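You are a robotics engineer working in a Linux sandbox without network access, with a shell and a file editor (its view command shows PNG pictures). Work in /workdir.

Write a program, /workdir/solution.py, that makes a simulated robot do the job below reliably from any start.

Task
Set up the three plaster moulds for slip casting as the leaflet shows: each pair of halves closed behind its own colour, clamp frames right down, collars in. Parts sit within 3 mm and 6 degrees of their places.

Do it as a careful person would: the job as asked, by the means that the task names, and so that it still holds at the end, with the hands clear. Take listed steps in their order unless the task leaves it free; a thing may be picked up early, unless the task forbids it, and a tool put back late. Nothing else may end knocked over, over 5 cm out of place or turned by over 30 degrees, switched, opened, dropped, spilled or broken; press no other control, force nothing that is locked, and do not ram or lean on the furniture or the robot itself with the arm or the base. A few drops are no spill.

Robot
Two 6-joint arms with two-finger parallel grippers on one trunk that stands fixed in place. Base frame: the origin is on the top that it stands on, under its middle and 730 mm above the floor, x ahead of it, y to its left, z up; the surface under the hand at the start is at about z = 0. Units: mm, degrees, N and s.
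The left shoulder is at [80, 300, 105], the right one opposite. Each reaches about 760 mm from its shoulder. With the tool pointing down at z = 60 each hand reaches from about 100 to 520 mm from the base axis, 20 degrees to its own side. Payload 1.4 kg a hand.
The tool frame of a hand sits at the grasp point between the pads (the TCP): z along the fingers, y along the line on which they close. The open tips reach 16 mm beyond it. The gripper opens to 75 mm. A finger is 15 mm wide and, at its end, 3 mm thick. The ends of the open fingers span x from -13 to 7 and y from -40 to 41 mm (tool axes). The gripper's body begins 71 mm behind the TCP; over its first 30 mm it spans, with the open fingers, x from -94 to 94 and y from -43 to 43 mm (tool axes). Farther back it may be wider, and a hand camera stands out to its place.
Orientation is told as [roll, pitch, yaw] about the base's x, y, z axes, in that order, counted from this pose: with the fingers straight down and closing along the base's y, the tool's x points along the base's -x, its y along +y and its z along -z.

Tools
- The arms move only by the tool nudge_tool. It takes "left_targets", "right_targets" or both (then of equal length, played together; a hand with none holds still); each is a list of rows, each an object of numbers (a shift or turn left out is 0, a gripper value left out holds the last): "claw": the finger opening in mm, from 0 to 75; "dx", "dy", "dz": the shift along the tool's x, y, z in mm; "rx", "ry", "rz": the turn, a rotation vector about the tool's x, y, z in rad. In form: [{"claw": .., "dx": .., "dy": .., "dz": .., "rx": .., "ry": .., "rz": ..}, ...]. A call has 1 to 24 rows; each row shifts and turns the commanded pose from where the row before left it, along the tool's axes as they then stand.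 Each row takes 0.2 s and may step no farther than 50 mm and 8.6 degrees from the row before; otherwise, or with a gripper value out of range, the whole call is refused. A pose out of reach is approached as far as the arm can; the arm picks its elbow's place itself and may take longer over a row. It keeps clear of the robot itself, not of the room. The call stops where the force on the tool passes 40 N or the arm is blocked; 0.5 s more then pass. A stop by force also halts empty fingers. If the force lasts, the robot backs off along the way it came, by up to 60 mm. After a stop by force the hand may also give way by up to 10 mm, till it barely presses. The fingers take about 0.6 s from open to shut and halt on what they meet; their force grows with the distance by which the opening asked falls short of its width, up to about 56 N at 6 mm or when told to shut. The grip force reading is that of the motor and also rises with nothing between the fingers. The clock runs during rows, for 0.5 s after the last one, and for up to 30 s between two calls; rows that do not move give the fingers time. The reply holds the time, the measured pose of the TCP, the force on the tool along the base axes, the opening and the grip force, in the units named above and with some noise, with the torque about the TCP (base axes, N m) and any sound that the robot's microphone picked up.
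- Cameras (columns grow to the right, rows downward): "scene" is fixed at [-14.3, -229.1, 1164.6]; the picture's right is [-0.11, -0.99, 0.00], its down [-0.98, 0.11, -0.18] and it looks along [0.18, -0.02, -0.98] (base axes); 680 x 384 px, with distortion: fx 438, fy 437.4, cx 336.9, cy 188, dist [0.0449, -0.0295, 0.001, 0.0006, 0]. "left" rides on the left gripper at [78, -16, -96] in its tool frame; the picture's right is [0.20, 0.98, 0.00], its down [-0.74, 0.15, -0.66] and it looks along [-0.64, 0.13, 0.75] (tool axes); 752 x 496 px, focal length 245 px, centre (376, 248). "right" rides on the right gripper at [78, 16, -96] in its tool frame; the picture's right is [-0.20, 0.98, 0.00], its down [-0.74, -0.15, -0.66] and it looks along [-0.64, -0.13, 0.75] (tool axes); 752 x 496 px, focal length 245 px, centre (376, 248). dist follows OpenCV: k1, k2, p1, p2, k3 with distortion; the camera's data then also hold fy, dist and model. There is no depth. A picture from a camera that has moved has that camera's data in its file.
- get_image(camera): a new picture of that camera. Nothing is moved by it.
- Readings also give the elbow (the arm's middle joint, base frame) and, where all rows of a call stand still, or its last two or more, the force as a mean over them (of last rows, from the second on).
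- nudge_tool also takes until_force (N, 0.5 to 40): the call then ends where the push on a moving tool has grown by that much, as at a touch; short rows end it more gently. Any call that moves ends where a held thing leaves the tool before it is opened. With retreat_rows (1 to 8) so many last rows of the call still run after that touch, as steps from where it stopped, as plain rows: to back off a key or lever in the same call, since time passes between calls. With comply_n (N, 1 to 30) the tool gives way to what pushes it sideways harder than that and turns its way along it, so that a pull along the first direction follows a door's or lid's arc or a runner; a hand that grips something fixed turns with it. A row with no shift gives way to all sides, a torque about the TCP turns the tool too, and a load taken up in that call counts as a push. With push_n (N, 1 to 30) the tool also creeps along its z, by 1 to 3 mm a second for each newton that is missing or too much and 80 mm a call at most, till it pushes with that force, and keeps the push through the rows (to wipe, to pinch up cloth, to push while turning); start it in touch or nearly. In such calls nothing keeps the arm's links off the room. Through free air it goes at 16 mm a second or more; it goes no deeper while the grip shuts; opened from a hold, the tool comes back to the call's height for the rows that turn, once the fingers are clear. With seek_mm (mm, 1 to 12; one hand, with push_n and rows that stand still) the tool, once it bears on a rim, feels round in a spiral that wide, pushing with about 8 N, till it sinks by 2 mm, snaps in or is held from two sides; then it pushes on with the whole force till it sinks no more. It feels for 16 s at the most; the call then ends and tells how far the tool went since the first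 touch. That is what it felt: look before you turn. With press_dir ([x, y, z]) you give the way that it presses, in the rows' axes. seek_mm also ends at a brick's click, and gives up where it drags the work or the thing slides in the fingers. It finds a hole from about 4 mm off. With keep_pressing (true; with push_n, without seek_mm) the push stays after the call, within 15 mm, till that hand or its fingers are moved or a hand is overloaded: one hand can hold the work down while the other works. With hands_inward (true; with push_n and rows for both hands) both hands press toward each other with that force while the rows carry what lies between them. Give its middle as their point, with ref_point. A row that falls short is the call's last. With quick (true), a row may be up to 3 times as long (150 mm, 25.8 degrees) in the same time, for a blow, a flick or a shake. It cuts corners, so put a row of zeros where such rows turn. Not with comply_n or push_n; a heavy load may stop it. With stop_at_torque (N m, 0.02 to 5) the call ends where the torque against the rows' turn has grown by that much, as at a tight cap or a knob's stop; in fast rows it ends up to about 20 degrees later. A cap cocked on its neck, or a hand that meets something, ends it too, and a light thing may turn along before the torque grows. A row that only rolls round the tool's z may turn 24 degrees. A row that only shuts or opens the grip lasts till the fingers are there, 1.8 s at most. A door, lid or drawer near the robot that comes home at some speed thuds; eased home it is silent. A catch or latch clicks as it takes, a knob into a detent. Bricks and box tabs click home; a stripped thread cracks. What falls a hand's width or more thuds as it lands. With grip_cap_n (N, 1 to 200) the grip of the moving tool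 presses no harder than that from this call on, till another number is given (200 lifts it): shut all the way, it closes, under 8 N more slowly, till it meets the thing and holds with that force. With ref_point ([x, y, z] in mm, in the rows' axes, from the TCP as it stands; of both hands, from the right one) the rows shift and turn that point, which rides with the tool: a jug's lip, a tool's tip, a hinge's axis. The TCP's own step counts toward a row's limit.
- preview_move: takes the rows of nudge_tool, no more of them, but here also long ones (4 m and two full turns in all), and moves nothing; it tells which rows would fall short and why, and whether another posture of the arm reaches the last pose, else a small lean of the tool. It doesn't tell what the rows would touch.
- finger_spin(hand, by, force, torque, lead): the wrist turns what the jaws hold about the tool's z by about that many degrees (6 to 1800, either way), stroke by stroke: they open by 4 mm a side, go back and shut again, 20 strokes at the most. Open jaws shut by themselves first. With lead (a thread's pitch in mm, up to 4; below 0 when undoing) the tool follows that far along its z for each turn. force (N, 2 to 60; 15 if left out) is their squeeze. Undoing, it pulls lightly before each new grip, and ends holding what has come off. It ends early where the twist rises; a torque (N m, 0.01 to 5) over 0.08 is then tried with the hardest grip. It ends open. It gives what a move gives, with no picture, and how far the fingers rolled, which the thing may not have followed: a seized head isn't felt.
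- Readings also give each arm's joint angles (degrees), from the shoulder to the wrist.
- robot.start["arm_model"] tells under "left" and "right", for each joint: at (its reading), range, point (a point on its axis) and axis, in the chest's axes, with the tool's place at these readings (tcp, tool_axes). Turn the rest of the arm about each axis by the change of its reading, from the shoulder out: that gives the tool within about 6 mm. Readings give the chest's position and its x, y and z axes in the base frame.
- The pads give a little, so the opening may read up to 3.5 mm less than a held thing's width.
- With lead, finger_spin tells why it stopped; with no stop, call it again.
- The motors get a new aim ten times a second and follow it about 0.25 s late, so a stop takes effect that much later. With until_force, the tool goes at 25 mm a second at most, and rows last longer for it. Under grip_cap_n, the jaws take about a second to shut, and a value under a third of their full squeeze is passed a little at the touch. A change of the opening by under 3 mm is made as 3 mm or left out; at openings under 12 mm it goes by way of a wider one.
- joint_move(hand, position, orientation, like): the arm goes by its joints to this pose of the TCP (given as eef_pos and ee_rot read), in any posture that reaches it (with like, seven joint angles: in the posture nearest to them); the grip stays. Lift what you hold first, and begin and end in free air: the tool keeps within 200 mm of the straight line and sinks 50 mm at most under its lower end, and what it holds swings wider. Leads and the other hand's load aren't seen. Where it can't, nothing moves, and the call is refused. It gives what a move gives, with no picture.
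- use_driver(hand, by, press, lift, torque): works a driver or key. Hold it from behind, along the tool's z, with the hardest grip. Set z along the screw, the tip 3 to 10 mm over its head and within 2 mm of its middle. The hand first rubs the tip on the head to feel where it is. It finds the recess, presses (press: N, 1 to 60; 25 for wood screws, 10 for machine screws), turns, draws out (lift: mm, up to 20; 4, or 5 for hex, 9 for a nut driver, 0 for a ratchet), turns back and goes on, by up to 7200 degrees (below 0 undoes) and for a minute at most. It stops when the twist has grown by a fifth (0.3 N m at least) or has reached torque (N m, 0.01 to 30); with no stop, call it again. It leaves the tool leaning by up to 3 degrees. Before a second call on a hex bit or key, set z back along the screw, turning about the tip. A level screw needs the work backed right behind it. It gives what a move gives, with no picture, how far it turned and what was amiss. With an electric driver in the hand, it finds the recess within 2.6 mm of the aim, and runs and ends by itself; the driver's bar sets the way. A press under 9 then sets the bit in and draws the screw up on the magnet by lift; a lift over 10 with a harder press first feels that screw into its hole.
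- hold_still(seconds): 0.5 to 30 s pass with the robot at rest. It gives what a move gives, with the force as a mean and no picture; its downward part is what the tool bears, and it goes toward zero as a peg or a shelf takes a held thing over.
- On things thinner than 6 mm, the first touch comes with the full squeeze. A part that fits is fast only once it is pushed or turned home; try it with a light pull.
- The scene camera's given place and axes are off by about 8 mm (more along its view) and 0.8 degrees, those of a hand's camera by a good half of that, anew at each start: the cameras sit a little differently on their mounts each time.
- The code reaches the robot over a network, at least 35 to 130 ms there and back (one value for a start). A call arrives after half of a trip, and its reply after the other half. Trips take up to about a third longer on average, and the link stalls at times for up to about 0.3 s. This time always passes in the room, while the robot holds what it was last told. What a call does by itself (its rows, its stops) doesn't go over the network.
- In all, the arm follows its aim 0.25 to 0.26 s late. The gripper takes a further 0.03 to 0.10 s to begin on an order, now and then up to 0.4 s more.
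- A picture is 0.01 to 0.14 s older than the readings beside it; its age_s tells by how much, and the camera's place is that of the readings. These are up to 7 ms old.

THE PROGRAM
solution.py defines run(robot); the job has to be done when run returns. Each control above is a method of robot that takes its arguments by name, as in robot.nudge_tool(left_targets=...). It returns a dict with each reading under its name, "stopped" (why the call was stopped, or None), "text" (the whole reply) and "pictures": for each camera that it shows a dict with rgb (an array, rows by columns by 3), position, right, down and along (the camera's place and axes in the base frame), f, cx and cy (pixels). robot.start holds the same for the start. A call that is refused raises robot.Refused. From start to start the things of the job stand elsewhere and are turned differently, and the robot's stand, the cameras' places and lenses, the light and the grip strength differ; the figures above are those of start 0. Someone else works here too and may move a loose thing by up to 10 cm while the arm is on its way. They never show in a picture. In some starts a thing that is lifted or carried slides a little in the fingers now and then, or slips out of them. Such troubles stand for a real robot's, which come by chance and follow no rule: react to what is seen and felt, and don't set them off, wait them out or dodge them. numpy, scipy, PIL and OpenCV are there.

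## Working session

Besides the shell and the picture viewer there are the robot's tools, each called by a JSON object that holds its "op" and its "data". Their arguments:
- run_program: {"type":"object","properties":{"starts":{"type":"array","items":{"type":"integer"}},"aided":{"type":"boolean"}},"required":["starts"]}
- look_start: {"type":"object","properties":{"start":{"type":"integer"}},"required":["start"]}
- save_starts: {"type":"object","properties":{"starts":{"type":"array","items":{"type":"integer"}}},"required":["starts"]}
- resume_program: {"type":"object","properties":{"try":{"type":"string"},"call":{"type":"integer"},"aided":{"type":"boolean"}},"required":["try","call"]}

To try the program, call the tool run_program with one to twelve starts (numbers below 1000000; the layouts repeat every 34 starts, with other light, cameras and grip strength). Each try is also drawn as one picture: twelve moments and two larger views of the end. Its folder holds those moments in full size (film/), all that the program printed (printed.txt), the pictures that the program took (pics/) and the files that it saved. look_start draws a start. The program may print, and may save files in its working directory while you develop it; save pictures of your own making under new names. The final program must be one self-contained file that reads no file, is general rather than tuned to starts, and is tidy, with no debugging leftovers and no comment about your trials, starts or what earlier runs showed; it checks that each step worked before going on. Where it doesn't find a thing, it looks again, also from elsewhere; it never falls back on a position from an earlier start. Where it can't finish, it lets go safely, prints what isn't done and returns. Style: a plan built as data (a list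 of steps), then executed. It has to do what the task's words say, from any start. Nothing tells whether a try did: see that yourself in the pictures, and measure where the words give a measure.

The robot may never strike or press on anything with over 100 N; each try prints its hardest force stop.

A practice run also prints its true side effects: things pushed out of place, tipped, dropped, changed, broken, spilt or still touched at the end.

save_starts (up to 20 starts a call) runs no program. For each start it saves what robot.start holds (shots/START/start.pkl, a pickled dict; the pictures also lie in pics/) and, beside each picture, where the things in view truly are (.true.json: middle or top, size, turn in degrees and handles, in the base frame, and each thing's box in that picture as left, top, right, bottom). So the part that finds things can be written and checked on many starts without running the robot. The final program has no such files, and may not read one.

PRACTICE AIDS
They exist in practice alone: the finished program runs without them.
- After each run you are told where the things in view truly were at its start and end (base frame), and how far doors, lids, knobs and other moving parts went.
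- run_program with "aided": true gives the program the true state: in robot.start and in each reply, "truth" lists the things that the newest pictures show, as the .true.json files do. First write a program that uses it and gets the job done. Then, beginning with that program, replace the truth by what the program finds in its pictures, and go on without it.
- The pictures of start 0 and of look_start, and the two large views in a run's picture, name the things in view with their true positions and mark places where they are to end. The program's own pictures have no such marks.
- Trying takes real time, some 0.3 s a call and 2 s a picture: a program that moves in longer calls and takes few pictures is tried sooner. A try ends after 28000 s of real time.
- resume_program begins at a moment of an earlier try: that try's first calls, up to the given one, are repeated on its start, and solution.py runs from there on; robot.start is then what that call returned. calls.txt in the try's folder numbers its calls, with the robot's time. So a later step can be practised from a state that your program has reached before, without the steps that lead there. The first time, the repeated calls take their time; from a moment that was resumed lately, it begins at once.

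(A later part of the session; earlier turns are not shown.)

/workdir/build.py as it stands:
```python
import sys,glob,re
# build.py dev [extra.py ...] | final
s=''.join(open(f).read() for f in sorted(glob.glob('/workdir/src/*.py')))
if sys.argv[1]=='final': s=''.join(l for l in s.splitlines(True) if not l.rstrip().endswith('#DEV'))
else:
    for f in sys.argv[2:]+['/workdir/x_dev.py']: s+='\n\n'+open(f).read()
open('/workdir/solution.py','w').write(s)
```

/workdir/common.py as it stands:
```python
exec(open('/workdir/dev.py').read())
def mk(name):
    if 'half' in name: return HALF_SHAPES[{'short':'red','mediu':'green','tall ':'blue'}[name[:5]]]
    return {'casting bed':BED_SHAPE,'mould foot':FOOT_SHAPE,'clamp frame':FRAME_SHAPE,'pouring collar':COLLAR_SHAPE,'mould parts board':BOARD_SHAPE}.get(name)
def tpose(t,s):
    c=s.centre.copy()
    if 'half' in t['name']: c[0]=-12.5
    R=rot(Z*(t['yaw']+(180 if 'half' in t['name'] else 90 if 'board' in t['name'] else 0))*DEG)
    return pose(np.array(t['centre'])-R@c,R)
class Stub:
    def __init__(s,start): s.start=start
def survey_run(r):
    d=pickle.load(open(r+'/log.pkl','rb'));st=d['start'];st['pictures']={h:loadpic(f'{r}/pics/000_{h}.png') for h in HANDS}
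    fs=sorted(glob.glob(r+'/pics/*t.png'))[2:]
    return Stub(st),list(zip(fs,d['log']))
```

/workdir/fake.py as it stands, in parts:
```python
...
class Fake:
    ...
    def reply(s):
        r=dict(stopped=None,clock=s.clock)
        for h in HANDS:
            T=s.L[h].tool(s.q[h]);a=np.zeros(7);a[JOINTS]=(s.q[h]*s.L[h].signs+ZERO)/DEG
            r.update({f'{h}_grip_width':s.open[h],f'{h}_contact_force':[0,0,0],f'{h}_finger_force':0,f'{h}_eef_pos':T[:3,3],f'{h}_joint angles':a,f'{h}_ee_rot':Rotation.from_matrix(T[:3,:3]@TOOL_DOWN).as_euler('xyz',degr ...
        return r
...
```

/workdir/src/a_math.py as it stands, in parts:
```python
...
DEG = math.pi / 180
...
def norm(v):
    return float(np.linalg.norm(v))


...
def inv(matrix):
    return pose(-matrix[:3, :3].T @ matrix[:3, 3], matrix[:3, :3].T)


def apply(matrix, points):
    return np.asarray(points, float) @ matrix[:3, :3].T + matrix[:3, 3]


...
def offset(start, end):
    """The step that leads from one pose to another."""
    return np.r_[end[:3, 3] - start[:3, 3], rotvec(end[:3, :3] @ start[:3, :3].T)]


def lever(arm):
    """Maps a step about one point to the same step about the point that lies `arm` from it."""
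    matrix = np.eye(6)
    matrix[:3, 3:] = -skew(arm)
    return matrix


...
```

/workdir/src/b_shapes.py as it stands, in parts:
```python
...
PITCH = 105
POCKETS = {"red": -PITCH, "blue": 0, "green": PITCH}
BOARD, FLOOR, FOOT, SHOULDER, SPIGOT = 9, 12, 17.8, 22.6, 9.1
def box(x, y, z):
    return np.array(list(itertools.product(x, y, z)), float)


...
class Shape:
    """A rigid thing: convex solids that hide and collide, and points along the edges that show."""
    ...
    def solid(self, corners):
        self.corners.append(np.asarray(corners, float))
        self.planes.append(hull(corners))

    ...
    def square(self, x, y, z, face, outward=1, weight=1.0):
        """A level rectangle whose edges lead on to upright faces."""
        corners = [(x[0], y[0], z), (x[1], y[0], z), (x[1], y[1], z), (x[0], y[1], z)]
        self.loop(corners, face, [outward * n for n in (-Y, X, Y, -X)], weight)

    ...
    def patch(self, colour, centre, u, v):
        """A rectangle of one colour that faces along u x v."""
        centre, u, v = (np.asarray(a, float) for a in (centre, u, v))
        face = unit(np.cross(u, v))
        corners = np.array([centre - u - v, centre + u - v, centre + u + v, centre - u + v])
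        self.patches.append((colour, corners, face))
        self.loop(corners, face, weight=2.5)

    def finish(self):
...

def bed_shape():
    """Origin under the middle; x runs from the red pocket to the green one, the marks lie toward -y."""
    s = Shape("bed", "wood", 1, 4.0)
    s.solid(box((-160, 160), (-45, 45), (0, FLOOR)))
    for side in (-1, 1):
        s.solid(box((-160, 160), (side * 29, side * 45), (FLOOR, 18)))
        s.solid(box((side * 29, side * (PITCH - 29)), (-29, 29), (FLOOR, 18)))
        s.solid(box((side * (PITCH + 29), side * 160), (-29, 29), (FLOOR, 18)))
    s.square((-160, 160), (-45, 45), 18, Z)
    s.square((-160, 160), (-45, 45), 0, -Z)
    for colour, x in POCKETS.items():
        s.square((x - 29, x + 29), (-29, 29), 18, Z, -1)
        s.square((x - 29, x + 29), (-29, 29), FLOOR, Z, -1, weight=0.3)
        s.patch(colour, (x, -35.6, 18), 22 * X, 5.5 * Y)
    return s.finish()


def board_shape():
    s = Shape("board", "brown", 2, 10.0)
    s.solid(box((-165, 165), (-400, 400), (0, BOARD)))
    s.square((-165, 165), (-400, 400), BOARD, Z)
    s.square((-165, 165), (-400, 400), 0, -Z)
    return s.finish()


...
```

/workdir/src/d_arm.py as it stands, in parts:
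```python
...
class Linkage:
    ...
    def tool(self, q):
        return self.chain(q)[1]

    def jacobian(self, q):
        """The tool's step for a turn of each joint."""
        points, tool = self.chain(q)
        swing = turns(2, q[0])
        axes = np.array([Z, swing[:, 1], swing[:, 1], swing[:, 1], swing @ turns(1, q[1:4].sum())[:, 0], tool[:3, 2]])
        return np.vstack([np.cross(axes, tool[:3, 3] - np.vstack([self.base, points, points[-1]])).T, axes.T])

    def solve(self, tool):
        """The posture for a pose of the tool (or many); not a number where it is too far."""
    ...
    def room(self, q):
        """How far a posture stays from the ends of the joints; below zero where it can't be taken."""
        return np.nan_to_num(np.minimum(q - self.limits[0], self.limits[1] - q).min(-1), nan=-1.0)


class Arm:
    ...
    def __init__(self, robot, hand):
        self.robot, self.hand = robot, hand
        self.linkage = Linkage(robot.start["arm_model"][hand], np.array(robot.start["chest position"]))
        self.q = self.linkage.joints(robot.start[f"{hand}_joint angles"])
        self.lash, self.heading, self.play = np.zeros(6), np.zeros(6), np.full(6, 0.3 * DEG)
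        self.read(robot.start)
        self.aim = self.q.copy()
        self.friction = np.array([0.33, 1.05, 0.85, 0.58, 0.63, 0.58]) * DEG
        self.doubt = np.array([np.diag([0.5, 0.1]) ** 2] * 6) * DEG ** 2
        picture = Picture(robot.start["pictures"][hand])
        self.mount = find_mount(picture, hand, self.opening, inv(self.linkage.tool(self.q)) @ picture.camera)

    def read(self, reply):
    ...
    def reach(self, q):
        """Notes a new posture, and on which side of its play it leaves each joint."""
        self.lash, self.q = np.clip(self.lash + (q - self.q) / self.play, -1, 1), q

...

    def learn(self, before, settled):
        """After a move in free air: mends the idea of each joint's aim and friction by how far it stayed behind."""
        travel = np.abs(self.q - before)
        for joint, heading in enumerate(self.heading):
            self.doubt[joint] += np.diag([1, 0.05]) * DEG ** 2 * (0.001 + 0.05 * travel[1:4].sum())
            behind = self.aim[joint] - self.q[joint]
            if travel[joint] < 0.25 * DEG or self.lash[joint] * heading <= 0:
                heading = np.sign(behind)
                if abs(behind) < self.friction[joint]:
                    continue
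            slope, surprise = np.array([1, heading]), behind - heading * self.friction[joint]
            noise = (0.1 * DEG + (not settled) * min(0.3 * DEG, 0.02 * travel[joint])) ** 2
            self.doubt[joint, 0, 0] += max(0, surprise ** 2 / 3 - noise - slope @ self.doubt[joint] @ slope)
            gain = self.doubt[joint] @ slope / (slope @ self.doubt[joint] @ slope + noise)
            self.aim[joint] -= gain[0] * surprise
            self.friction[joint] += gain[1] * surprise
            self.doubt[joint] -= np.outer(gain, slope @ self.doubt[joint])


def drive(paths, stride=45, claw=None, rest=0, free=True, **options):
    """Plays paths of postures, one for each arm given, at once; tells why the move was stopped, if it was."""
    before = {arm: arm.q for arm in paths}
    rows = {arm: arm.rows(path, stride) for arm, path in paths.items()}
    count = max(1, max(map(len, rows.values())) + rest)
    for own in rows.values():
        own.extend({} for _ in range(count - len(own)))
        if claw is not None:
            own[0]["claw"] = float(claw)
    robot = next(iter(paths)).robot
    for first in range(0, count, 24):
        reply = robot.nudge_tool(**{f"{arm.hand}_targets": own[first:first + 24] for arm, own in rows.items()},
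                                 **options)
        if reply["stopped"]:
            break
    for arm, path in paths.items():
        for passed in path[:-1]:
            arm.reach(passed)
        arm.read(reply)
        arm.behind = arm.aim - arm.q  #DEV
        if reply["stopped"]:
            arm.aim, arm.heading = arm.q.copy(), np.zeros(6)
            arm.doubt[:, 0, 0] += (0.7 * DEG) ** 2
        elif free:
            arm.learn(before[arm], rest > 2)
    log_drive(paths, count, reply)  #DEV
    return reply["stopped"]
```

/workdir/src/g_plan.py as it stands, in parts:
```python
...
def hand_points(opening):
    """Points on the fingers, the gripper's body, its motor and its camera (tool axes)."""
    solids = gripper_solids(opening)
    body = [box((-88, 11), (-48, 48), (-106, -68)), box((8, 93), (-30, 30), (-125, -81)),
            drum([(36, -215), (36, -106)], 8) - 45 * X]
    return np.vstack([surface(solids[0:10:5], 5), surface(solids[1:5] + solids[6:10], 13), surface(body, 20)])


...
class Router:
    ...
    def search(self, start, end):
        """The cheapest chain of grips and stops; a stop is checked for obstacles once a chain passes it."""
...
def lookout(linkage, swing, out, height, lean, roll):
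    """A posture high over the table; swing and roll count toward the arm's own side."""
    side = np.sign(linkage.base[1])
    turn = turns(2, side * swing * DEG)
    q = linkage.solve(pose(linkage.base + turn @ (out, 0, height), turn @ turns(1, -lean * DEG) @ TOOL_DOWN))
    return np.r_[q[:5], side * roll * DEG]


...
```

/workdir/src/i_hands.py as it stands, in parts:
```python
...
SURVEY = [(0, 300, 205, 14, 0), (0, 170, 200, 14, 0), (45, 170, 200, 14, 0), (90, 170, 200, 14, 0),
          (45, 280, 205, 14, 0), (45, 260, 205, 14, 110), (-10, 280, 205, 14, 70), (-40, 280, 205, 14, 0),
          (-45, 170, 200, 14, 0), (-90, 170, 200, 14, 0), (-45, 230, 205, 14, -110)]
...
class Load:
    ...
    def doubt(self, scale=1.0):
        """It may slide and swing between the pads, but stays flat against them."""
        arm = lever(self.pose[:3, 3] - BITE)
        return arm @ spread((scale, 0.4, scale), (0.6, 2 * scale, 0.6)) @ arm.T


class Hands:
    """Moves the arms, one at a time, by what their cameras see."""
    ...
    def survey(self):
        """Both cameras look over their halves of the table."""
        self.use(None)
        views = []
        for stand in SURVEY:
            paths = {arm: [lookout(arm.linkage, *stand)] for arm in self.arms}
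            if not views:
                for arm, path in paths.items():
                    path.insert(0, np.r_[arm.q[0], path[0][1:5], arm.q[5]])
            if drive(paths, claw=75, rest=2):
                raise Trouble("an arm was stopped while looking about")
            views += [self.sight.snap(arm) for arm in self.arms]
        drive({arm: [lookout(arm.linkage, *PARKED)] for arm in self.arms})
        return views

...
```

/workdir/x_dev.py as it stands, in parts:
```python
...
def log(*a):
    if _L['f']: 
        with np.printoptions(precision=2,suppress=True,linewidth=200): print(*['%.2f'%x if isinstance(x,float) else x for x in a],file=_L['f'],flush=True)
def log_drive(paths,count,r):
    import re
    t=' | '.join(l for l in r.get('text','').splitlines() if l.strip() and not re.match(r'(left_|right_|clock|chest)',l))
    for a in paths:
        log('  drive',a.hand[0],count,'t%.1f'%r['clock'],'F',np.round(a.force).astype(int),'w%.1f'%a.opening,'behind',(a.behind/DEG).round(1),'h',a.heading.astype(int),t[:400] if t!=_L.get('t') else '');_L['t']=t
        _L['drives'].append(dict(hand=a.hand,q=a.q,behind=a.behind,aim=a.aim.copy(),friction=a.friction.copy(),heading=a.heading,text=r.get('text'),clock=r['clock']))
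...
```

View /workdir/v/a.png

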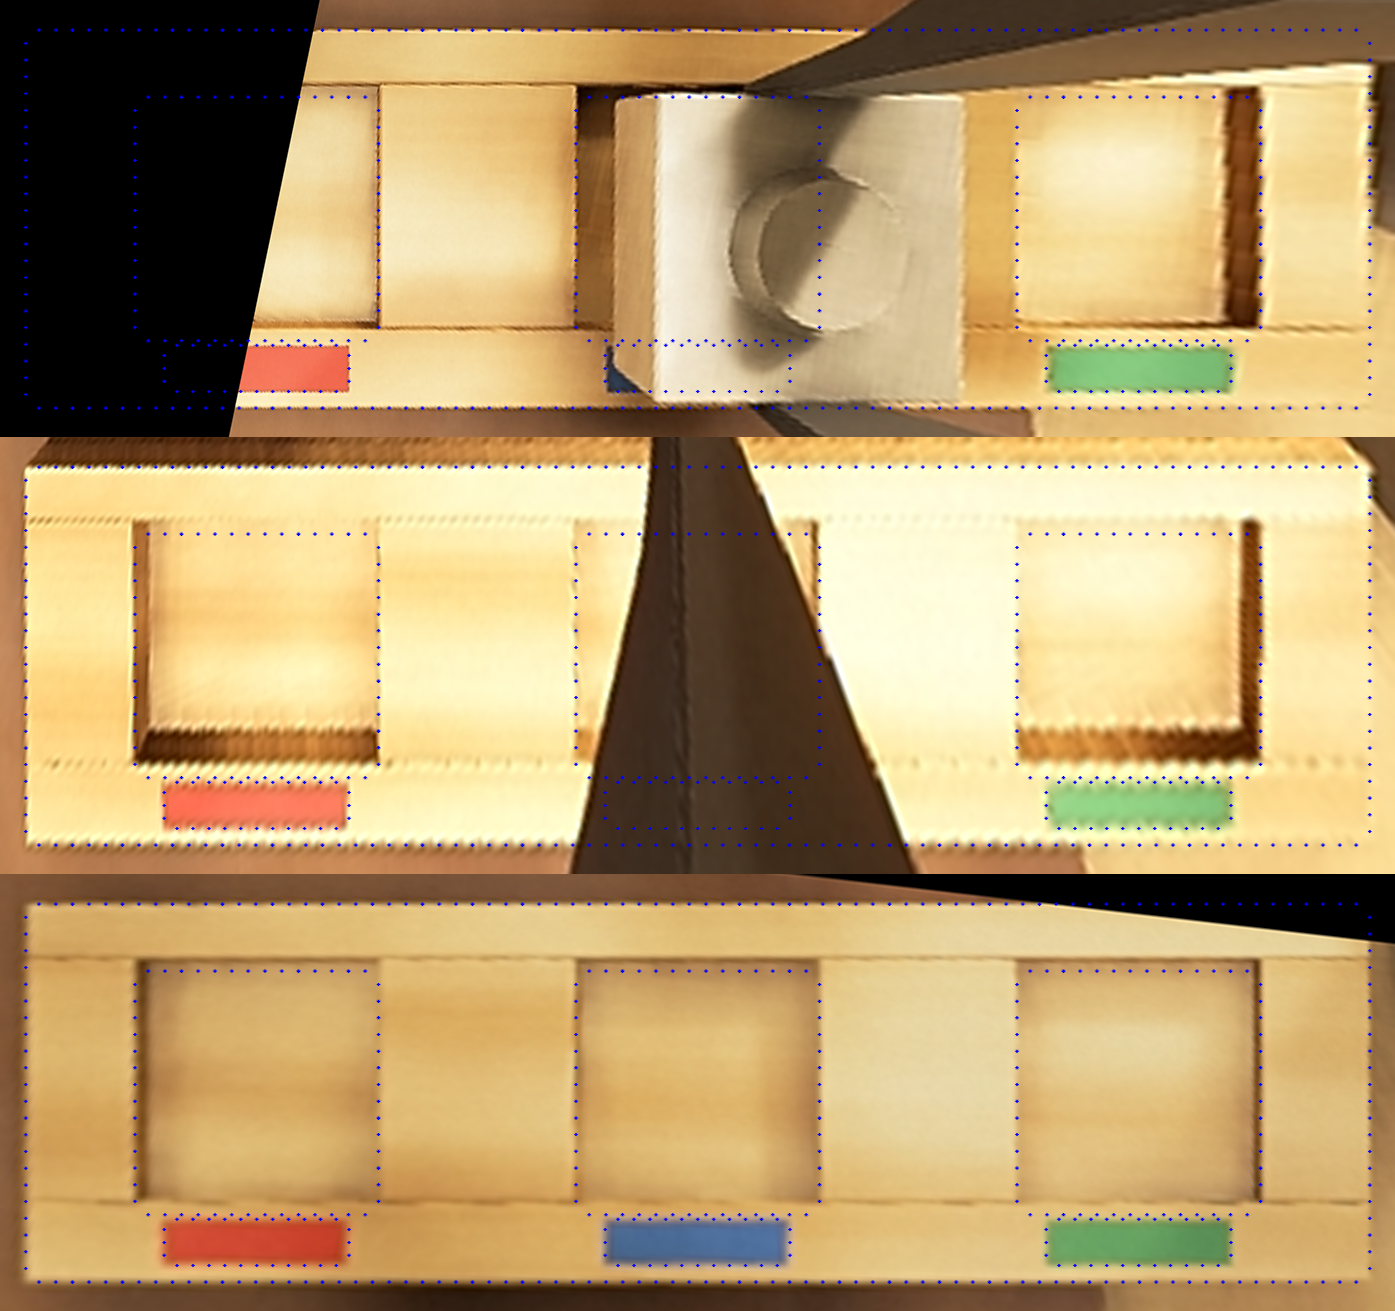

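```bash
cd /workdir; python - <<'EOF'
p='src/b_shapes.py';s=open(p).read()
a=s.index('def bed_shape');b=s.index('def board_shape')
s=s[:a]+'''def bed_shape():
    """Origin under the middle pocket; x runs from the red pocket to the green one, the marks lie toward -y."""
    s = Shape("bed", "wood", 1, 4.0)
    front, back = -48, 42
    s.solid(box((-160, 160), (front, back), (0, FLOOR)))
    for side, edge in ((-1, front), (1, back)):
        s.solid(box((-160, 160), (side * 29, edge), (FLOOR, 18)))
        s.solid(box((side * 29, side * (PITCH - 29)), (-29, 29), (FLOOR, 18)))
        s.solid(box((side * (PITCH + 29), side * 160), (-29, 29), (FLOOR, 18)))
    s.square((-160, 160), (front, back), 18, Z)
    s.square((-160, 160), (front, back), 0, -Z)
    for colour, x in POCKETS.items():
        s.square((x - 29, x + 29), (-29, 29), 18, Z, -1)
        s.square((x - 29, x + 29), (-29, 29), FLOOR, Z, -1, weight=0.3)
        s.patch(colour, (x, -38.7, 18), 22 * X, 5.5 * Y)
    return s.finish()


'''+s[b:]
open(p,'w').write(s)
EOF
cat > t_x.py <<'EOF'
exec(open('/workdir/common.py').read())
d=pickle.load(open('runs/013_start110/log.pkl','rb'));st=d['start'];V={v['n']:v for v in d['views']}
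from scipy.spatial import cKDTree
P=[apply(V[n]['camera']@inv(V[n]['mount']),hand_points(75)) for n in(20,21)]
for n in(20,21): print(V[n]['camera'][:3,3],(V[n]['camera']@inv(V[n]['mount']))[:3])
print(cKDTree(P[0]).query(P[1])[0].min(),P[0][:,1].min(),P[1][:,1].max())
for r in sorted(glob.glob('runs/009*'))[:12]:
    l=pickle.load(open(r+'/log.pkl','rb'))['log'];print(r,l[-1].keys() if isinstance(l[-1],dict) else len(l[-1]));break
EOF
python t_x.py; sed -n 1,22p runs/013_start110/log.txt | cut -c1-100; grep -n "SURVEY\|STANDS" x_survey.py | head -3; python - <<'EOF'
import pickle
d=pickle.load(open('/workdir/runs/013_start110/log.pkl','rb'))
print(d['drives'][26]['text'])
EOF
```

```text
[199.55  18.09 334.12] [[ -0.44  -0.87   0.22 236.88]
 [ -0.9    0.41  -0.17  74.82]
 [  0.06  -0.27  -0.96 230.87]]
[199.14 -11.85 341.95] [[ -0.43   0.89   0.18 237.08]
 [  0.9    0.4    0.18 -77.38]
 [  0.09   0.24  -0.97 227.3 ]]
5.247120711788058 -7.055502118562757 3.819307450566285
runs/009_start102 dict_keys(['hand', 'q', 'lash', 'opening'])
  drive l 7 t2.1 F [ 1 -2  2] w75.0 behind [ 0.5 -0.5  0.8  0.6 -0.5  0.6] h [ 1 -1  1  1 -1  1] lef
  drive r 7 t2.1 F [1 1 2] w75.0 behind [-0.2 -0.2  0.4  0.1  0.5 -0.8] h [-1 -1  1 -1  1 -1] 
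  drive l 6 t4.2 F [ 0 -1  1] w75.0 behind [ 0.1 -0.5  0.7  0.5 -0.6  0.2] h [ 1 -1  1  1 -1  1] lef
  drive r 6 t4.2 F [0 0 0] w75.0 behind [ 0.  -0.6  1.  -0.1  0.4 -0.4] h [ 1 -1  1  1  1 -1] 
  drive l 9 t6.8 F [ 1 -1  0] w75.0 behind [ 0.9 -0.1  0.4 -0.1  0.9  1.2] h [ 1  1  1  1 -1  1] lef
  drive r 9 t6.8 F [0 1 0] w75.0 behind [-0.8 -0.2  0.7 -1.3 -1.2 -1. ] h [-1  1  1 -1 -1 -1] 
  drive l 9 t9.4 F [ 1 -1 -2] w75.0 behind [ 0.2  1.1 -1.6 -0.3 -1.4  0.5] h [ 1 -1 -1 -1  1  1] lef
  drive r 9 t9.4 F [1 0 0] w75.0 behind [-0.2  0.8 -0.1 -0.4  0.4 -0.4] h [-1 -1  1 -1 -1 -1] 
  drive l 9 t12.0 F [-1 -2 -2] w75.0 behind [-1.1 -0.4 -0.6 -0.6 -1.8 -1.3] h [-1  1 -1 -1 -1  1] le
  drive r 9 t12.0 F [-2  2 -3] w75.0 behind [ 0.7 -0.3  0.7 -1.   0.3  1.4] h [ 1  1 -1 -1  1 -1] 
  drive l 17 t16.2 F [2 2 2] w75.0 behind [-0.7 -1.1  1.2 -0.3 -0.5  1.9] h [-1 -1  1 -1 -1  1] left
  drive r 17 t16.2 F [ 2 -1  2] w75.0 behind [ 0.4 -1.   0.8 -0.6 -0.3 -2. ] h [ 1 -1  1 -1 -1 -1] 
  drive l 10 t19.0 F [-2  1 -2] w75.0 behind [-0.4  0.4 -0.4  0.3 -0.4 -0.4] h [-1  1 -1  1  1 -1] l
  drive r 10 t19.0 F [-2  0 -1] w75.0 behind [ 0.3  0.8 -0.7 -0.7  0.3  0.6] h [ 1  1 -1 -1  1  1] 
  drive l 9 t21.6 F [ 2 -1  1] w75.0 behind [-0.6 -0.5  0.4 -0.6  0.2 -0.4] h [-1 -1  1 -1 -1 -1] le
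  drive r 9 t21.6 F [-2 -2 -3] w75.0 behind [ 0.5  0.9 -0.9 -0.6 -0.3  0.7] h [ 1  1 -1 -1 -1  1] 
  drive l 6 t23.6 F [1 0 1] w75.0 behind [-0.8 -0.4  0.8  0.5  0.7 -0.3] h [-1 -1  1  1  1 -1] left 
  drive r 6 t23.6 F [2 0 1] w75.0 behind [ 0.8 -0.2  0.8  0.6  0.3  0.5] h [ 1 -1  1  1  1  1] 
  drive l 9 t26.2 F [ 2  1 -2] w75.0 behind [-0.6  0.1 -0.5 -0.6  0.2 -0.6] h [-1  1  1  1  1 -1] le
  drive r 9 t26.2 F [ 1 -1  0] w75.0 behind [ 0.5  0.1 -0.1 -0.2 -0.4  0.6] h [ 1  1  1  1 -1  1] 
  drive l 22 t31.5 F [-1 14 -2] w75.0 behind [-1.3  2.3  0.2 -5.2 -0.9 -2.6] h [ 1  1 -1 -1 -1 -1] l
  drive r 22 t31.5 F [ -1 -15  -1] w75.0 behind [ 1.7  2.3 -0.1 -5.   0.6  3.6] h [-1  1 -1 -1 -1  1
clock: 71.3
left_eef_pos: [7.5, 154.7, 54.6]
left_ee_rot: [3.9, 0.6, 6.2]
left_contact_force: [-1.8, -0.7, 1.7]
left_wrist_torque: [0.03, 0.02, -0.01]
left_grip_width: 71.0
left_finger_force: 0.0
left_joint angles: [92.1, -24.7, 0.0, 140.1, 68.3, 88.8, 98.3]
left_elbow: [63.1, 390.1, 345.0]
left hand out of reach, approached as far as the arm can: row 1 (row 1: the arm would meet the robot's body; short by 9.0 mm and 0.0 degrees)
right_eef_pos: [194.5, -389.6, 180.6]
right_ee_rot: [3.2, -14.8, -42.8]
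right_contact_force: [0.9, -0.3, 0.1]
right_wrist_torque: [-0.04, 0.01, -0.04]
right_grip_width: 75.0
right_finger_force: 0.1
right_joint angles: [-36.9, -26.3, 0.0, 111.0, 80.3, 88.4, 5.7]
right_elbow: [-17.1, -242.0, 341.8]
left joints allow a turn about the tool's z of: [0.0, -10.0]
chest position: [-0.1, 0.2, 105.0]
chest axes: [[1.0, 0.0, 0.0], [0.0, 1.0, 0.0], [0.0, 0.0, 1.0]]
```

```bash
cd /workdir; python - <<'EOF'
p='src/d_arm.py';s=open(p).read()
a=s.index("    def learn(");b=s.index("def drive(")
s=s[:a]+'''    def learn(self, before, settled):
        """After a move in free air: mends the idea of the commanded pose and of the friction by what stayed behind."""
        travel, linkage = np.abs(self.q - before), self.linkage
        carry = np.eye(12)
        carry[:6, :6] = np.linalg.solve(linkage.jacobian(self.q), lever(
            linkage.tool(self.q)[:3, 3] - linkage.tool(before)[:3, 3]) @ linkage.jacobian(before))
        self.doubt = carry @ self.doubt @ carry.T + np.diag(np.repeat([1, 0.1], 6)) * DEG ** 2 * (
            0.001 + 0.015 * travel.sum())
        for joint, heading in enumerate(self.heading):
            behind = self.aim[joint] - self.q[joint]
            if travel[joint] < 0.25 * DEG or self.lash[joint] * heading <= 0:
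                heading = np.sign(behind)
                if abs(behind) < self.friction[joint]:
                    continue
            slope, surprise = np.kron([1, heading], np.eye(6)[joint]), behind - heading * self.friction[joint]
            noise = (0.1 * DEG + min(0.1 * DEG if settled else 0.3 * DEG, 0.02 * travel[joint])) ** 2
            self.doubt[joint, joint] += max(0, surprise ** 2 / 4 - noise - slope @ self.doubt @ slope)
            gain = self.doubt @ slope / (slope @ self.doubt @ slope + noise)
            self.aim -= gain[:6] * surprise
            self.friction += gain[6:] * surprise
            self.doubt -= np.outer(gain, slope @ self.doubt)


'''+s[b:]
s=s.replace("self.doubt = np.array([np.diag([0.5, 0.1]) ** 2] * 6) * DEG ** 2","self.doubt = np.diag(np.repeat([0.6, 0.12], 6) * DEG) ** 2")
a=s.index("        if reply[\"stopped\"]:\n            break")
s=s[:a]+'''        stopped = reply["stopped"] or ("out of reach" if "out of reach" in reply["text"] else None)
        if stopped:
            break
    for arm, path in paths.items():
        for passed in path[:-1]:
            arm.reach(passed)
        arm.read(reply)
        arm.behind = arm.aim - arm.q  #DEV
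        if stopped:
            arm.aim, arm.heading = arm.q.copy(), np.zeros(6)
            arm.doubt[:6, :6] += np.eye(6) * (0.7 * DEG) ** 2
        arm.learn(before[arm], rest > 2, free and not stopped and norm(arm.force) < 8)
    log_drive(paths, count, reply)  #DEV
    return stopped
'''
s=s.replace("def learn(self, before, settled):","def learn(self, before, settled, free):").replace('''"""After a move in free air: mends the idea of the commanded pose and of the friction by what stayed behind."""''','''"""After a move in free air, mends the idea of the aim and of the friction by how far each joint trails."""''').replace("for joint, heading in enumerate(self.heading):\n            behind","for joint, heading in enumerate(self.heading if free else ()):\n            behind")
open(p,'w').write(s)
p='src/i_hands.py';s=open(p).read()
s=s.replace('''        """Both cameras look over their halves of the table."""''','''        """Both cameras look over their halves of the table, and visit its middle at different times."""''')
s=s.replace('''        for stand in SURVEY:
            paths = {arm: [lookout(arm.linkage, *stand)] for arm in self.arms}''','''        for stands in zip(SURVEY, SURVEY[:1] + SURVEY[:0:-1]):
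            paths = {arm: [lookout(arm.linkage, *stand)] for arm, stand in zip(self.arms, stands)}''')
open(p,'w').write(s)
p='x_dev.py';s=open(p).read()
s=s.replace("(left_|right_|clock|chest)","(left_|right_|clock|chest|left joints|right joints)")
open(p,'w').write(s)
p='fake.py';s=open(p).read()
s=s.replace("r=dict(stopped=None,","r=dict(stopped=None,text='',")
open(p,'w').write(s)
EOF
cat > x_probe.py <<'EOF'
def run(robot):
    H=Hands(robot);H.survey();arm=H.arms[0];L=arm.linkage;out=[]
    def row(a,b): return dict(zip(("dx","dy","dz","rx","ry","rz"),map(float,offset(np.eye(4),inv(a)@b))))
    for sw in (0,-55,-70,-85,-100,-115,-130):
        for roll in (-100,-50,0,50,100):
            drive({arm:[lookout(L,sw,170,200,14,roll)]},rest=3)
            for o in ((90,110,130) if sw==0 else (130,150,170,190,220,250,280)):
                for lean in (0,15):
                    a,b=(lookout(L,sw,o,z,lean,roll) for z in (110,10))
                    if L.room(b)<0: continue
                    if L.room(a)<0: a=lookout(L,sw,o,60,lean,roll)
                    if L.room(a)<0: continue
                    T=[L.tool(q) for q in (arm.aim,a,b)]
                    t=robot.preview_move(left_targets=[row(T[0],T[1]),row(T[1],T[2])])['text']
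                    out.append((sw,roll,o,lean,T,t))
    _pk.dump(out,open('probe.pkl','wb'))
EOF
python build.py dev x_probe.py; python lint.py | grep -v "unused local"
```

```text
unused top: ['half_shape', 'run']
unused methods: []
long lines: [889, 1123, 1227, 1448, 1524, 1550, 1806, 2016, 2019, 2021, 2022, 2026, 2027, 2029, 2037]
```

{"op": "run_program", "data": {"starts": [110]}}

```text
start 110: the program ran to its end; ended at 183 s after 524 calls; force stops 0; side effects: none; picture: runs/014_start110/film.png
truly, at the start (base frame, mm): casting bed middle [230.0, 2.0, 18.0], turned 171.0 degrees; mould foot middle [-9.0, 137.0, 12.0], turned 5.0 degrees; short mould half middle [227.0, 255.0, 32.0], turned 153.0 degrees; clamp frame middle [205.0, -280.0, 17.0], turned -90.0 degrees; pouring collar middle [419.0, 153.0, 22.0], turned -34.0 degrees; mould foot middle [205.0, -138.0, 21.0], turned 117.0 degrees; tall mould half middle [305.0, -176.0, 44.0], turned 90.0 degrees; tall mould half middle [305.0, 401.0, 44.0], turned -90.0 degrees; clamp frame middle [405.0, -190.0, 17.0], turned -90.0 degrees; pouring collar middle [420.0, 327.0, 22.0], turned 170.0 degrees; mould foot middle [120.0, 433.0, 17.0], turned -137.0 degrees; medium mould half middle [305.0, -256.0, 38.0], turned -134.0 degrees; medium mould half middle [305.0, 343.0, 38.0], turned -90.0 degrees; clamp frame middle [427.0, -289.0, 17.0], turned -143.0 degrees; pouring collar middle [405.0, 400.0, 22.0], turned -90.0 degrees; mould parts board middle [305.0, 50.0, 5.0], turned -90.0 degrees
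truly, at the end (base frame, mm): casting bed middle [230.0, 2.0, 18.0], turned 171.0 degrees; mould foot middle [-9.0, 137.0, 12.0], turned 5.0 degrees; short mould half middle [227.0, 255.0, 32.0], turned 153.0 degrees; short mould half middle [212.0, -367.0, 29.0], turned -129.0 degrees; clamp frame middle [205.0, -280.0, 17.0], turned -90.0 degrees; pouring collar middle [419.0, 153.0, 22.0], turned -34.0 degrees; mould foot middle [205.0, -138.0, 21.0], turned 117.0 degrees; tall mould half middle [305.0, -176.0, 44.0], turned 90.0 degrees; tall mould half middle [305.0, 401.0, 44.0], turned -90.0 degrees; clamp frame middle [405.0, -190.0, 17.0], turned -90.0 degrees; pouring collar middle [420.0, 327.0, 22.0], turned 170.0 degrees; mould foot middle [120.0, 433.0, 17.0], turned -137.0 degrees; medium mould half middle [305.0, -256.0, 38.0], turned -134.0 degrees; medium mould half middle [305.0, 343.0, 38.0], turned -90.0 degrees; clamp frame middle [427.0, -289.0, 17.0], turned -143.0 degrees; pouring collar middle [405.0, 400.0, 22.0], turned -90.0 degrees
```

```bash
cd /workdir; sed -n '1,24p;60,66p' runs/014_start110/log.txt | cut -c1-90; python - <<'EOF'
import pickle,re,collections
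P=pickle.load(open('/workdir/runs/014_start110/probe.pkl','rb'))
C=collections.Counter(re.sub(r'[\d.]+','N',p[5]) for p in P)
for k,v in C.most_common(): print(v,k)
T=collections.defaultdict(list)
for sw,roll,o,lean,_,t in P:
    m=re.search(r'\(row (\d): (.*?); short by ([\d.]+)',t)
    T[sw,roll,lean].append('%d:%s'%(o,'ok' if not m else m[1]+m[2][:1]+m[3]))
for k,v in T.items():
    if any('ok' not in x for x in v): print(k,' '.join(v))
EOF
```

```text
  drive l 7 t2.2 F [ 1 -2  2] w75.0 behind [ 0.4 -0.3  0.6  0.6 -0.6  0.5] h [ 1 -1  1  1 
  drive r 7 t2.2 F [1 0 2] w75.0 behind [-0.1 -0.2  0.5 -0.   0.6 -0.8] h [-1 -1  1 -1  1 
  drive l 12 t5.5 F [-1  0  1] w75.0 behind [ 0.1 -0.6  0.7  0.6 -0.6  0.3] h [ 1 -1  1  1
  drive r 12 t5.5 F [0 0 1] w75.0 behind [ 0.4 -1.   1.1 -0.2  1.3  1.4] h [ 1 -1  1  1  1
  drive l 22 t10.6 F [1 0 0] w75.0 behind [ 0.7  0.   0.2 -0.1  0.9  1. ] h [ 1  1  1  1 -
  drive r 22 t10.6 F [1 2 1] w75.0 behind [ 0.5 -0.5  1.   0.5  0.7 -0.2] h [ 1 -1  1  1  
  drive l 9 t13.2 F [ 1 -1 -1] w75.0 behind [ 0.1  0.9 -1.3 -0.4 -0.8  0.6] h [ 1 -1 -1 -1
  drive r 9 t13.2 F [0 2 0] w75.0 behind [-0.1 -0.7  0.7  0.4 -0.1 -0.4] h [-1  1  1  1  1
  drive l 9 t15.8 F [-2 -1 -3] w75.0 behind [-0.9 -0.2 -0.6 -0.5 -1.8 -1.1] h [-1  1 -1 -1
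  drive r 9 t15.8 F [-1 -1 -2] w75.0 behind [-0.6  1.9 -0.9 -0.5 -0.1  0.1] h [-1  1 -1 -1
  drive l 17 t20.0 F [0 2 1] w75.0 behind [-0.5 -1.4  0.9 -0.2 -0.4  1.7] h [-1 -1  1 -1 -
  drive r 17 t20.0 F [-2  1 -1] w75.0 behind [ 0.5  0.8  0.  -0.4  0.6 -0.3] h [-1  1 -1 -
  drive l 10 t22.8 F [-3  0 -2] w75.0 behind [-0.2  0.2 -0.5  0.6 -0.3 -0.4] h [-1  1 -1  
  drive r 10 t22.8 F [ 2 -1  2] w75.0 behind [ 0.4 -1.1  0.5 -0.2 -0.1  0.1] h [-1 -1  1 -
  drive l 17 t27.0 F [ 1 -1  1] w75.0 behind [-0.1 -0.3 -0.   0.8  0.4 -0.4] h [-1 -1  1  
  drive r 17 t27.0 F [-2  2 -2] w75.0 behind [ 0.6  0.5 -0.8  0.5  0.5  1.2] h [ 1  1 -1  
  drive l 9 t29.6 F [ 1 -2  1] w75.0 behind [-0.4 -0.5  0.6  0.2  0.7 -0.3] h [-1 -1  1  1
  drive r 9 t29.6 F [ 0 -1  1] w75.0 behind [-0.3 -0.3  0.3  0.8  0.4 -0.6] h [-1 -1  1  1
  drive l 9 t32.2 F [ 1  1 -1] w75.0 behind [-0.8 -0.1 -0.4 -0.8  0.  -0.5] h [-1 -1  1 -1
  drive r 9 t32.2 F [ 1  0 -1] w75.0 behind [ 0.2 -0.3 -0.7  0.1  1.   0.9] h [ 1  1 -1  1
  drive l 22 t37.4 F [-1  1 -2] w75.0 behind [ 0.5 -0.   0.5 -0.9 -0.2  0.5] h [ 1  1 -1 -
  drive r 22 t37.4 F [1 0 0] w75.0 behind [-1.5  0.3 -0.5 -0.8 -0.7 -0.6] h [ 1 -1 -1 -1  
  drive l 10 t40.2 F [1 1 2] w75.0 behind [ 0.6 -0.2  0.2  0.1  0.6  4.5] h [ 1 -1  1  1 -
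  drive r 10 t40.2 F [1 0 1] w75.0 behind [ 0.1  0.5  0.2 -0.8 -0.7 -0.9] h [-1  1  1 -1 -
== END cpu 2.53
240 every row is in reach
53 left hand would fall short: row N, N (row N: the arm would meet the robot's body; short by N mm and N degrees; no clear posture reaches the last pose from here)
24 left hand would fall short: row N (row N: the arm would meet the robot's body; short by N mm and N degrees; no clear posture reaches the last pose from here; it does with the tool turned by [N, N, N] degrees about the base axes)
23 left hand would fall short: row N, N (row N: the arm would meet the robot's body; short by N mm and N degrees; no clear posture reaches the last pose from here; it does with the tool turned by [-N, -N, N] degrees about the base axes)
20 left hand would fall short: row N (row N: the arm would meet the robot's body; short by N mm and N degrees; no clear posture reaches the last pose from here; it does with the tool turned by [N, -N, N] degrees about the base axes)
19 left hand would fall short: row N (row N: the arm would meet the robot's body; short by N mm and N degrees; no clear posture reaches the last pose from here; it does with the tool turned by [N, N, -N] degrees about the base axes)
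17 left hand would fall short: row N (row N: the arm would meet the robot's body; short by N mm and N degrees; no clear posture reaches the last pose from here; it does with the tool turned by [-N, N, N] degrees about the base axes)
17 left hand would fall short: row N (row N: the arm would meet the robot's body; short by N mm and N degrees; no clear posture reaches the last pose from here)
10 left hand would fall short: row N (row N: the arm would meet the robot's body; short by N mm and N degrees; no clear posture reaches the last pose from here; it does with the tool turned by [-N, -N, N] degrees about the base axes)
8 left hand would fall short: row N, N (row N: the arm would meet the robot's body; short by N mm and N degrees; no clear posture reaches the last pose from here; it does with the tool turned by [-N, N, N] degrees about the base axes)
6 left hand would fall short: row N (row N: the arm would meet the robot's body; short by N mm and N degrees; no clear posture reaches the last pose from here; it does with the tool turned by [-N, N, -N] degrees about the base axes)
3 left hand would fall short: row N (row N: the arm would meet the robot's body; short by N mm and N degrees; another posture of the arm reaches the last pose)
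3 left hand would fall short: row N, N (row N: the arm would meet the robot's body; short by N mm and N degrees; no clear posture reaches the last pose from here; it does with the tool turned by [N, -N, N] degrees about the base axes)
2 left hand would fall short: row N, N (row N: the arm would meet the robot's body; short by N mm and N degrees; no clear posture reaches the last pose from here; it does with the tool turned by [-N, N, -N] degrees about the base axes)
2 left hand would fall short: row N, N (row N: the arm would meet the robot's body; short by N mm and N degrees; no clear posture reaches the last pose from here; it does with the tool turned by [N, N, N] degrees about the base axes)
1 left hand would fall short: row N (row N: the arm would meet the robot's body; short by N mm and N degrees; no clear posture reaches the last pose from here; it does with the tool turned by [-N, -N, -N] degrees about the base axes)
1 left hand would fall short: row N (row N: the arm would meet the robot's body; short by N mm and N degrees; no clear posture reaches the last pose from here; it does with the tool turned by [N, -N, -N] degrees about the base axes)
1 left hand would fall short: row N, N (row N: the arm would meet the robot's body; short by N mm and N degrees; another posture of the arm reaches the last pose)
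(0, -100, 0) 90:2t47.0 110:ok 130:ok
(0, -100, 15) 90:2t82.0 110:ok 130:ok
(0, -50, 0) 90:2t94.0 110:ok 130:ok
(0, -50, 15) 90:1t5.0 110:2t77.0 130:ok
(0, 0, 0) 90:1t5.0 110:2t85.0 130:2t66.0
(0, 0, 15) 90:1t19.0 110:1t7.0 130:2t99.0
(0, 50, 0) 90:2t90.0 110:ok 130:ok
(0, 50, 15) 90:1t4.0 110:2t77.0 130:ok
(0, 100, 15) 90:2t79.0 110:ok 130:ok
(-55, 0, 0) 130:2t69.0 150:2t47.0 170:ok 190:ok 220:ok 250:ok 280:ok
(-55, 0, 15) 130:2t99.0 150:2t88.0 170:2t69.0 190:2t34.0 220:ok 250:ok 280:ok
(-55, 50, 15) 130:2t9.0 150:ok 170:ok 190:ok 220:ok 250:ok 280:ok
(-55, 100, 15) 130:2t10.0 150:ok 170:ok 190:ok 220:ok 250:ok 280:ok
(-70, -50, 0) 130:2t24.0 150:ok 170:ok 190:ok 220:ok 250:ok 280:ok
(-70, -50, 15) 130:2t44.0 150:ok 170:ok 190:ok 220:ok 250:ok 280:ok
(-70, 0, 0) 130:2t65.0 150:2t44.0 170:ok 190:ok 220:ok 250:ok 280:ok
(-70, 0, 15) 130:2t97.0 150:2t86.0 170:2t65.0 190:2t27.0 220:ok 250:ok 280:ok
(-70, 50, 0) 130:2t6.0 150:ok 170:ok 190:ok 220:ok 250:ok 280:ok
(-70, 50, 15) 130:2t27.0 150:2t5.0 170:ok 190:ok 220:ok 250:ok 280:ok
(-70, 100, 15) 130:2t11.0 150:ok 170:ok 190:ok 220:ok 250:ok 280:ok
(-85, -100, 0) 130:ok 150:ok 170:1t5.0 190:1t39.0 220:1t61.0 250:1t80.0 280:1t102.0
(-85, -100, 15) 130:2t20.0 150:ok 170:2t31.0 190:2t32.0 220:1t29.0 250:1t57.0 280:1t84.0
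(-85, -50, 0) 130:2t65.0 150:ok 170:ok 190:2t24.0 220:2t76.0 250:1t14.0 280:1t15.0
(-85, -50, 15) 130:2t66.0 150:2t27.0 170:ok 190:ok 220:2t46.0 250:2t98.0 280:2t73.0
(-85, 0, 0) 130:2t68.0 150:2t48.0 170:ok 190:2t43.0 220:2t44.0 250:2t54.0 280:2t56.0
(-85, 0, 15) 130:2t99.0 150:2t88.0 170:2t68.0 190:2t32.0 220:2t25.0 250:2t45.0 280:2t59.0
(-85, 50, 0) 130:2t65.0 150:ok 170:ok 190:ok 220:ok 250:2t49.0 280:2t51.0
(-85, 50, 15) 130:2t59.0 150:2t25.0 170:ok 190:ok 220:ok 250:2t35.0 280:2t61.0
(-85, 100, 0) 130:2t6.0 150:ok 170:ok 190:2t34.0 220:2t34.0 250:ok 280:ok
(-85, 100, 15) 130:2t21.0 150:ok 170:ok 190:ok 220:2t14.0 250:ok 280:ok
(-100, -100, 0) 130:ok 150:2t10.0 170:2t56.0 190:1t35.0 220:1t65.0 250:1t88.0 280:1t114.0
(-100, -100, 15) 130:2t17.0 150:ok 170:2t32.0 190:2t75.0 220:1t47.0 250:1t79.0 280:1t107.0
(-100, -50, 0) 130:2t34.0 150:2t30.0 170:2t66.0 190:1t11.0 220:1t40.0 250:1t64.0 280:1t87.0
(-100, -50, 15) 130:2t44.0 150:2t17.0 170:ok 190:2t45.0 220:1t19.0 250:1t51.0 280:1t78.0
(-100, 0, 0) 130:2t66.0 150:2t46.0 170:2t41.0 190:2t45.0 220:1t35.0 250:1t65.0 280:1t91.0
(-100, 0, 15) 130:2t99.0 150:2t88.0 170:2t68.0 190:2t31.0 220:1t10.0 250:1t52.0 280:1t82.0
(-100, 50, 0) 130:2t65.0 150:ok 170:2t50.0 190:2t94.0 220:1t15.0 250:1t39.0 280:1t66.0
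(-100, 50, 15) 130:2t59.0 150:2t22.0 170:ok 190:2t27.0 220:2t78.0 250:1t18.0 280:1t51.0
(-100, 100, 0) 130:ok 150:ok 170:2t44.0 190:1t6.0 220:1t46.0 250:1t73.0 280:1t100.0
(-100, 100, 15) 130:2t18.0 150:ok 170:2t18.0 190:2t47.0 220:1t21.0 250:1t55.0 280:1t85.0
(-115, -100, 0) 130:ok 150:ok 170:1t12.0 190:1t37.0 220:1t62.0 250:1t83.0 280:1t107.0
(-115, -100, 15) 130:2t10.0 150:ok 170:ok 190:2t8.0 220:1t24.0 250:1t58.0 280:1t87.0
(-115, -50, 0) 130:ok 150:ok 170:1t12.0 190:1t37.0 220:1t60.0 250:1t81.0 280:1t107.0
(-115, -50, 15) 130:2t21.0 150:ok 170:ok 190:ok 220:1t20.0 250:1t62.0 280:1t96.0
(-115, 0, 0) 130:2t68.0 150:2t46.0 170:1t11.0 190:1t34.0 220:1t57.0 250:1t80.0 280:1t103.0
(-115, 0, 15) 130:2t99.0 150:2t88.0 170:2t68.0 190:2t31.0 220:1t22.0 250:1t58.0 280:1t87.0
(-115, 50, 0) 130:2t14.0 150:ok 170:1t11.0 190:1t34.0 220:1t58.0 250:1t81.0 280:1t105.0
(-115, 50, 15) 130:2t39.0 150:ok 170:ok 190:2t13.0 220:1t21.0 250:1t62.0 280:1t95.0
(-115, 100, 0) 130:ok 150:2t10.0 170:1t12.0 190:1t37.0 220:1t65.0 250:1t90.0 280:1t116.0
(-115, 100, 15) 130:ok 150:ok 170:2t34.0 190:2t75.0 220:1t51.0 250:1t81.0 280:1t108.0
(-130, -100, 15) 130:2t6.0 150:ok 170:ok 190:ok 220:ok 250:ok 280:ok
(-130, 0, 0) 130:2t65.0 150:2t44.0 170:ok 190:ok 220:ok 250:ok 280:ok
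(-130, 0, 15) 130:2t97.0 150:2t86.0 170:2t65.0 190:2t28.0 220:ok 250:ok 280:ok
(-130, 100, 0) 130:ok 150:ok 170:ok 190:ok 220:1t9.0 250:1t36.0 280:1t59.0
(-130, 100, 15) 130:ok 150:ok 170:ok 190:ok 220:ok 250:1t5.0 280:1t36.0
```

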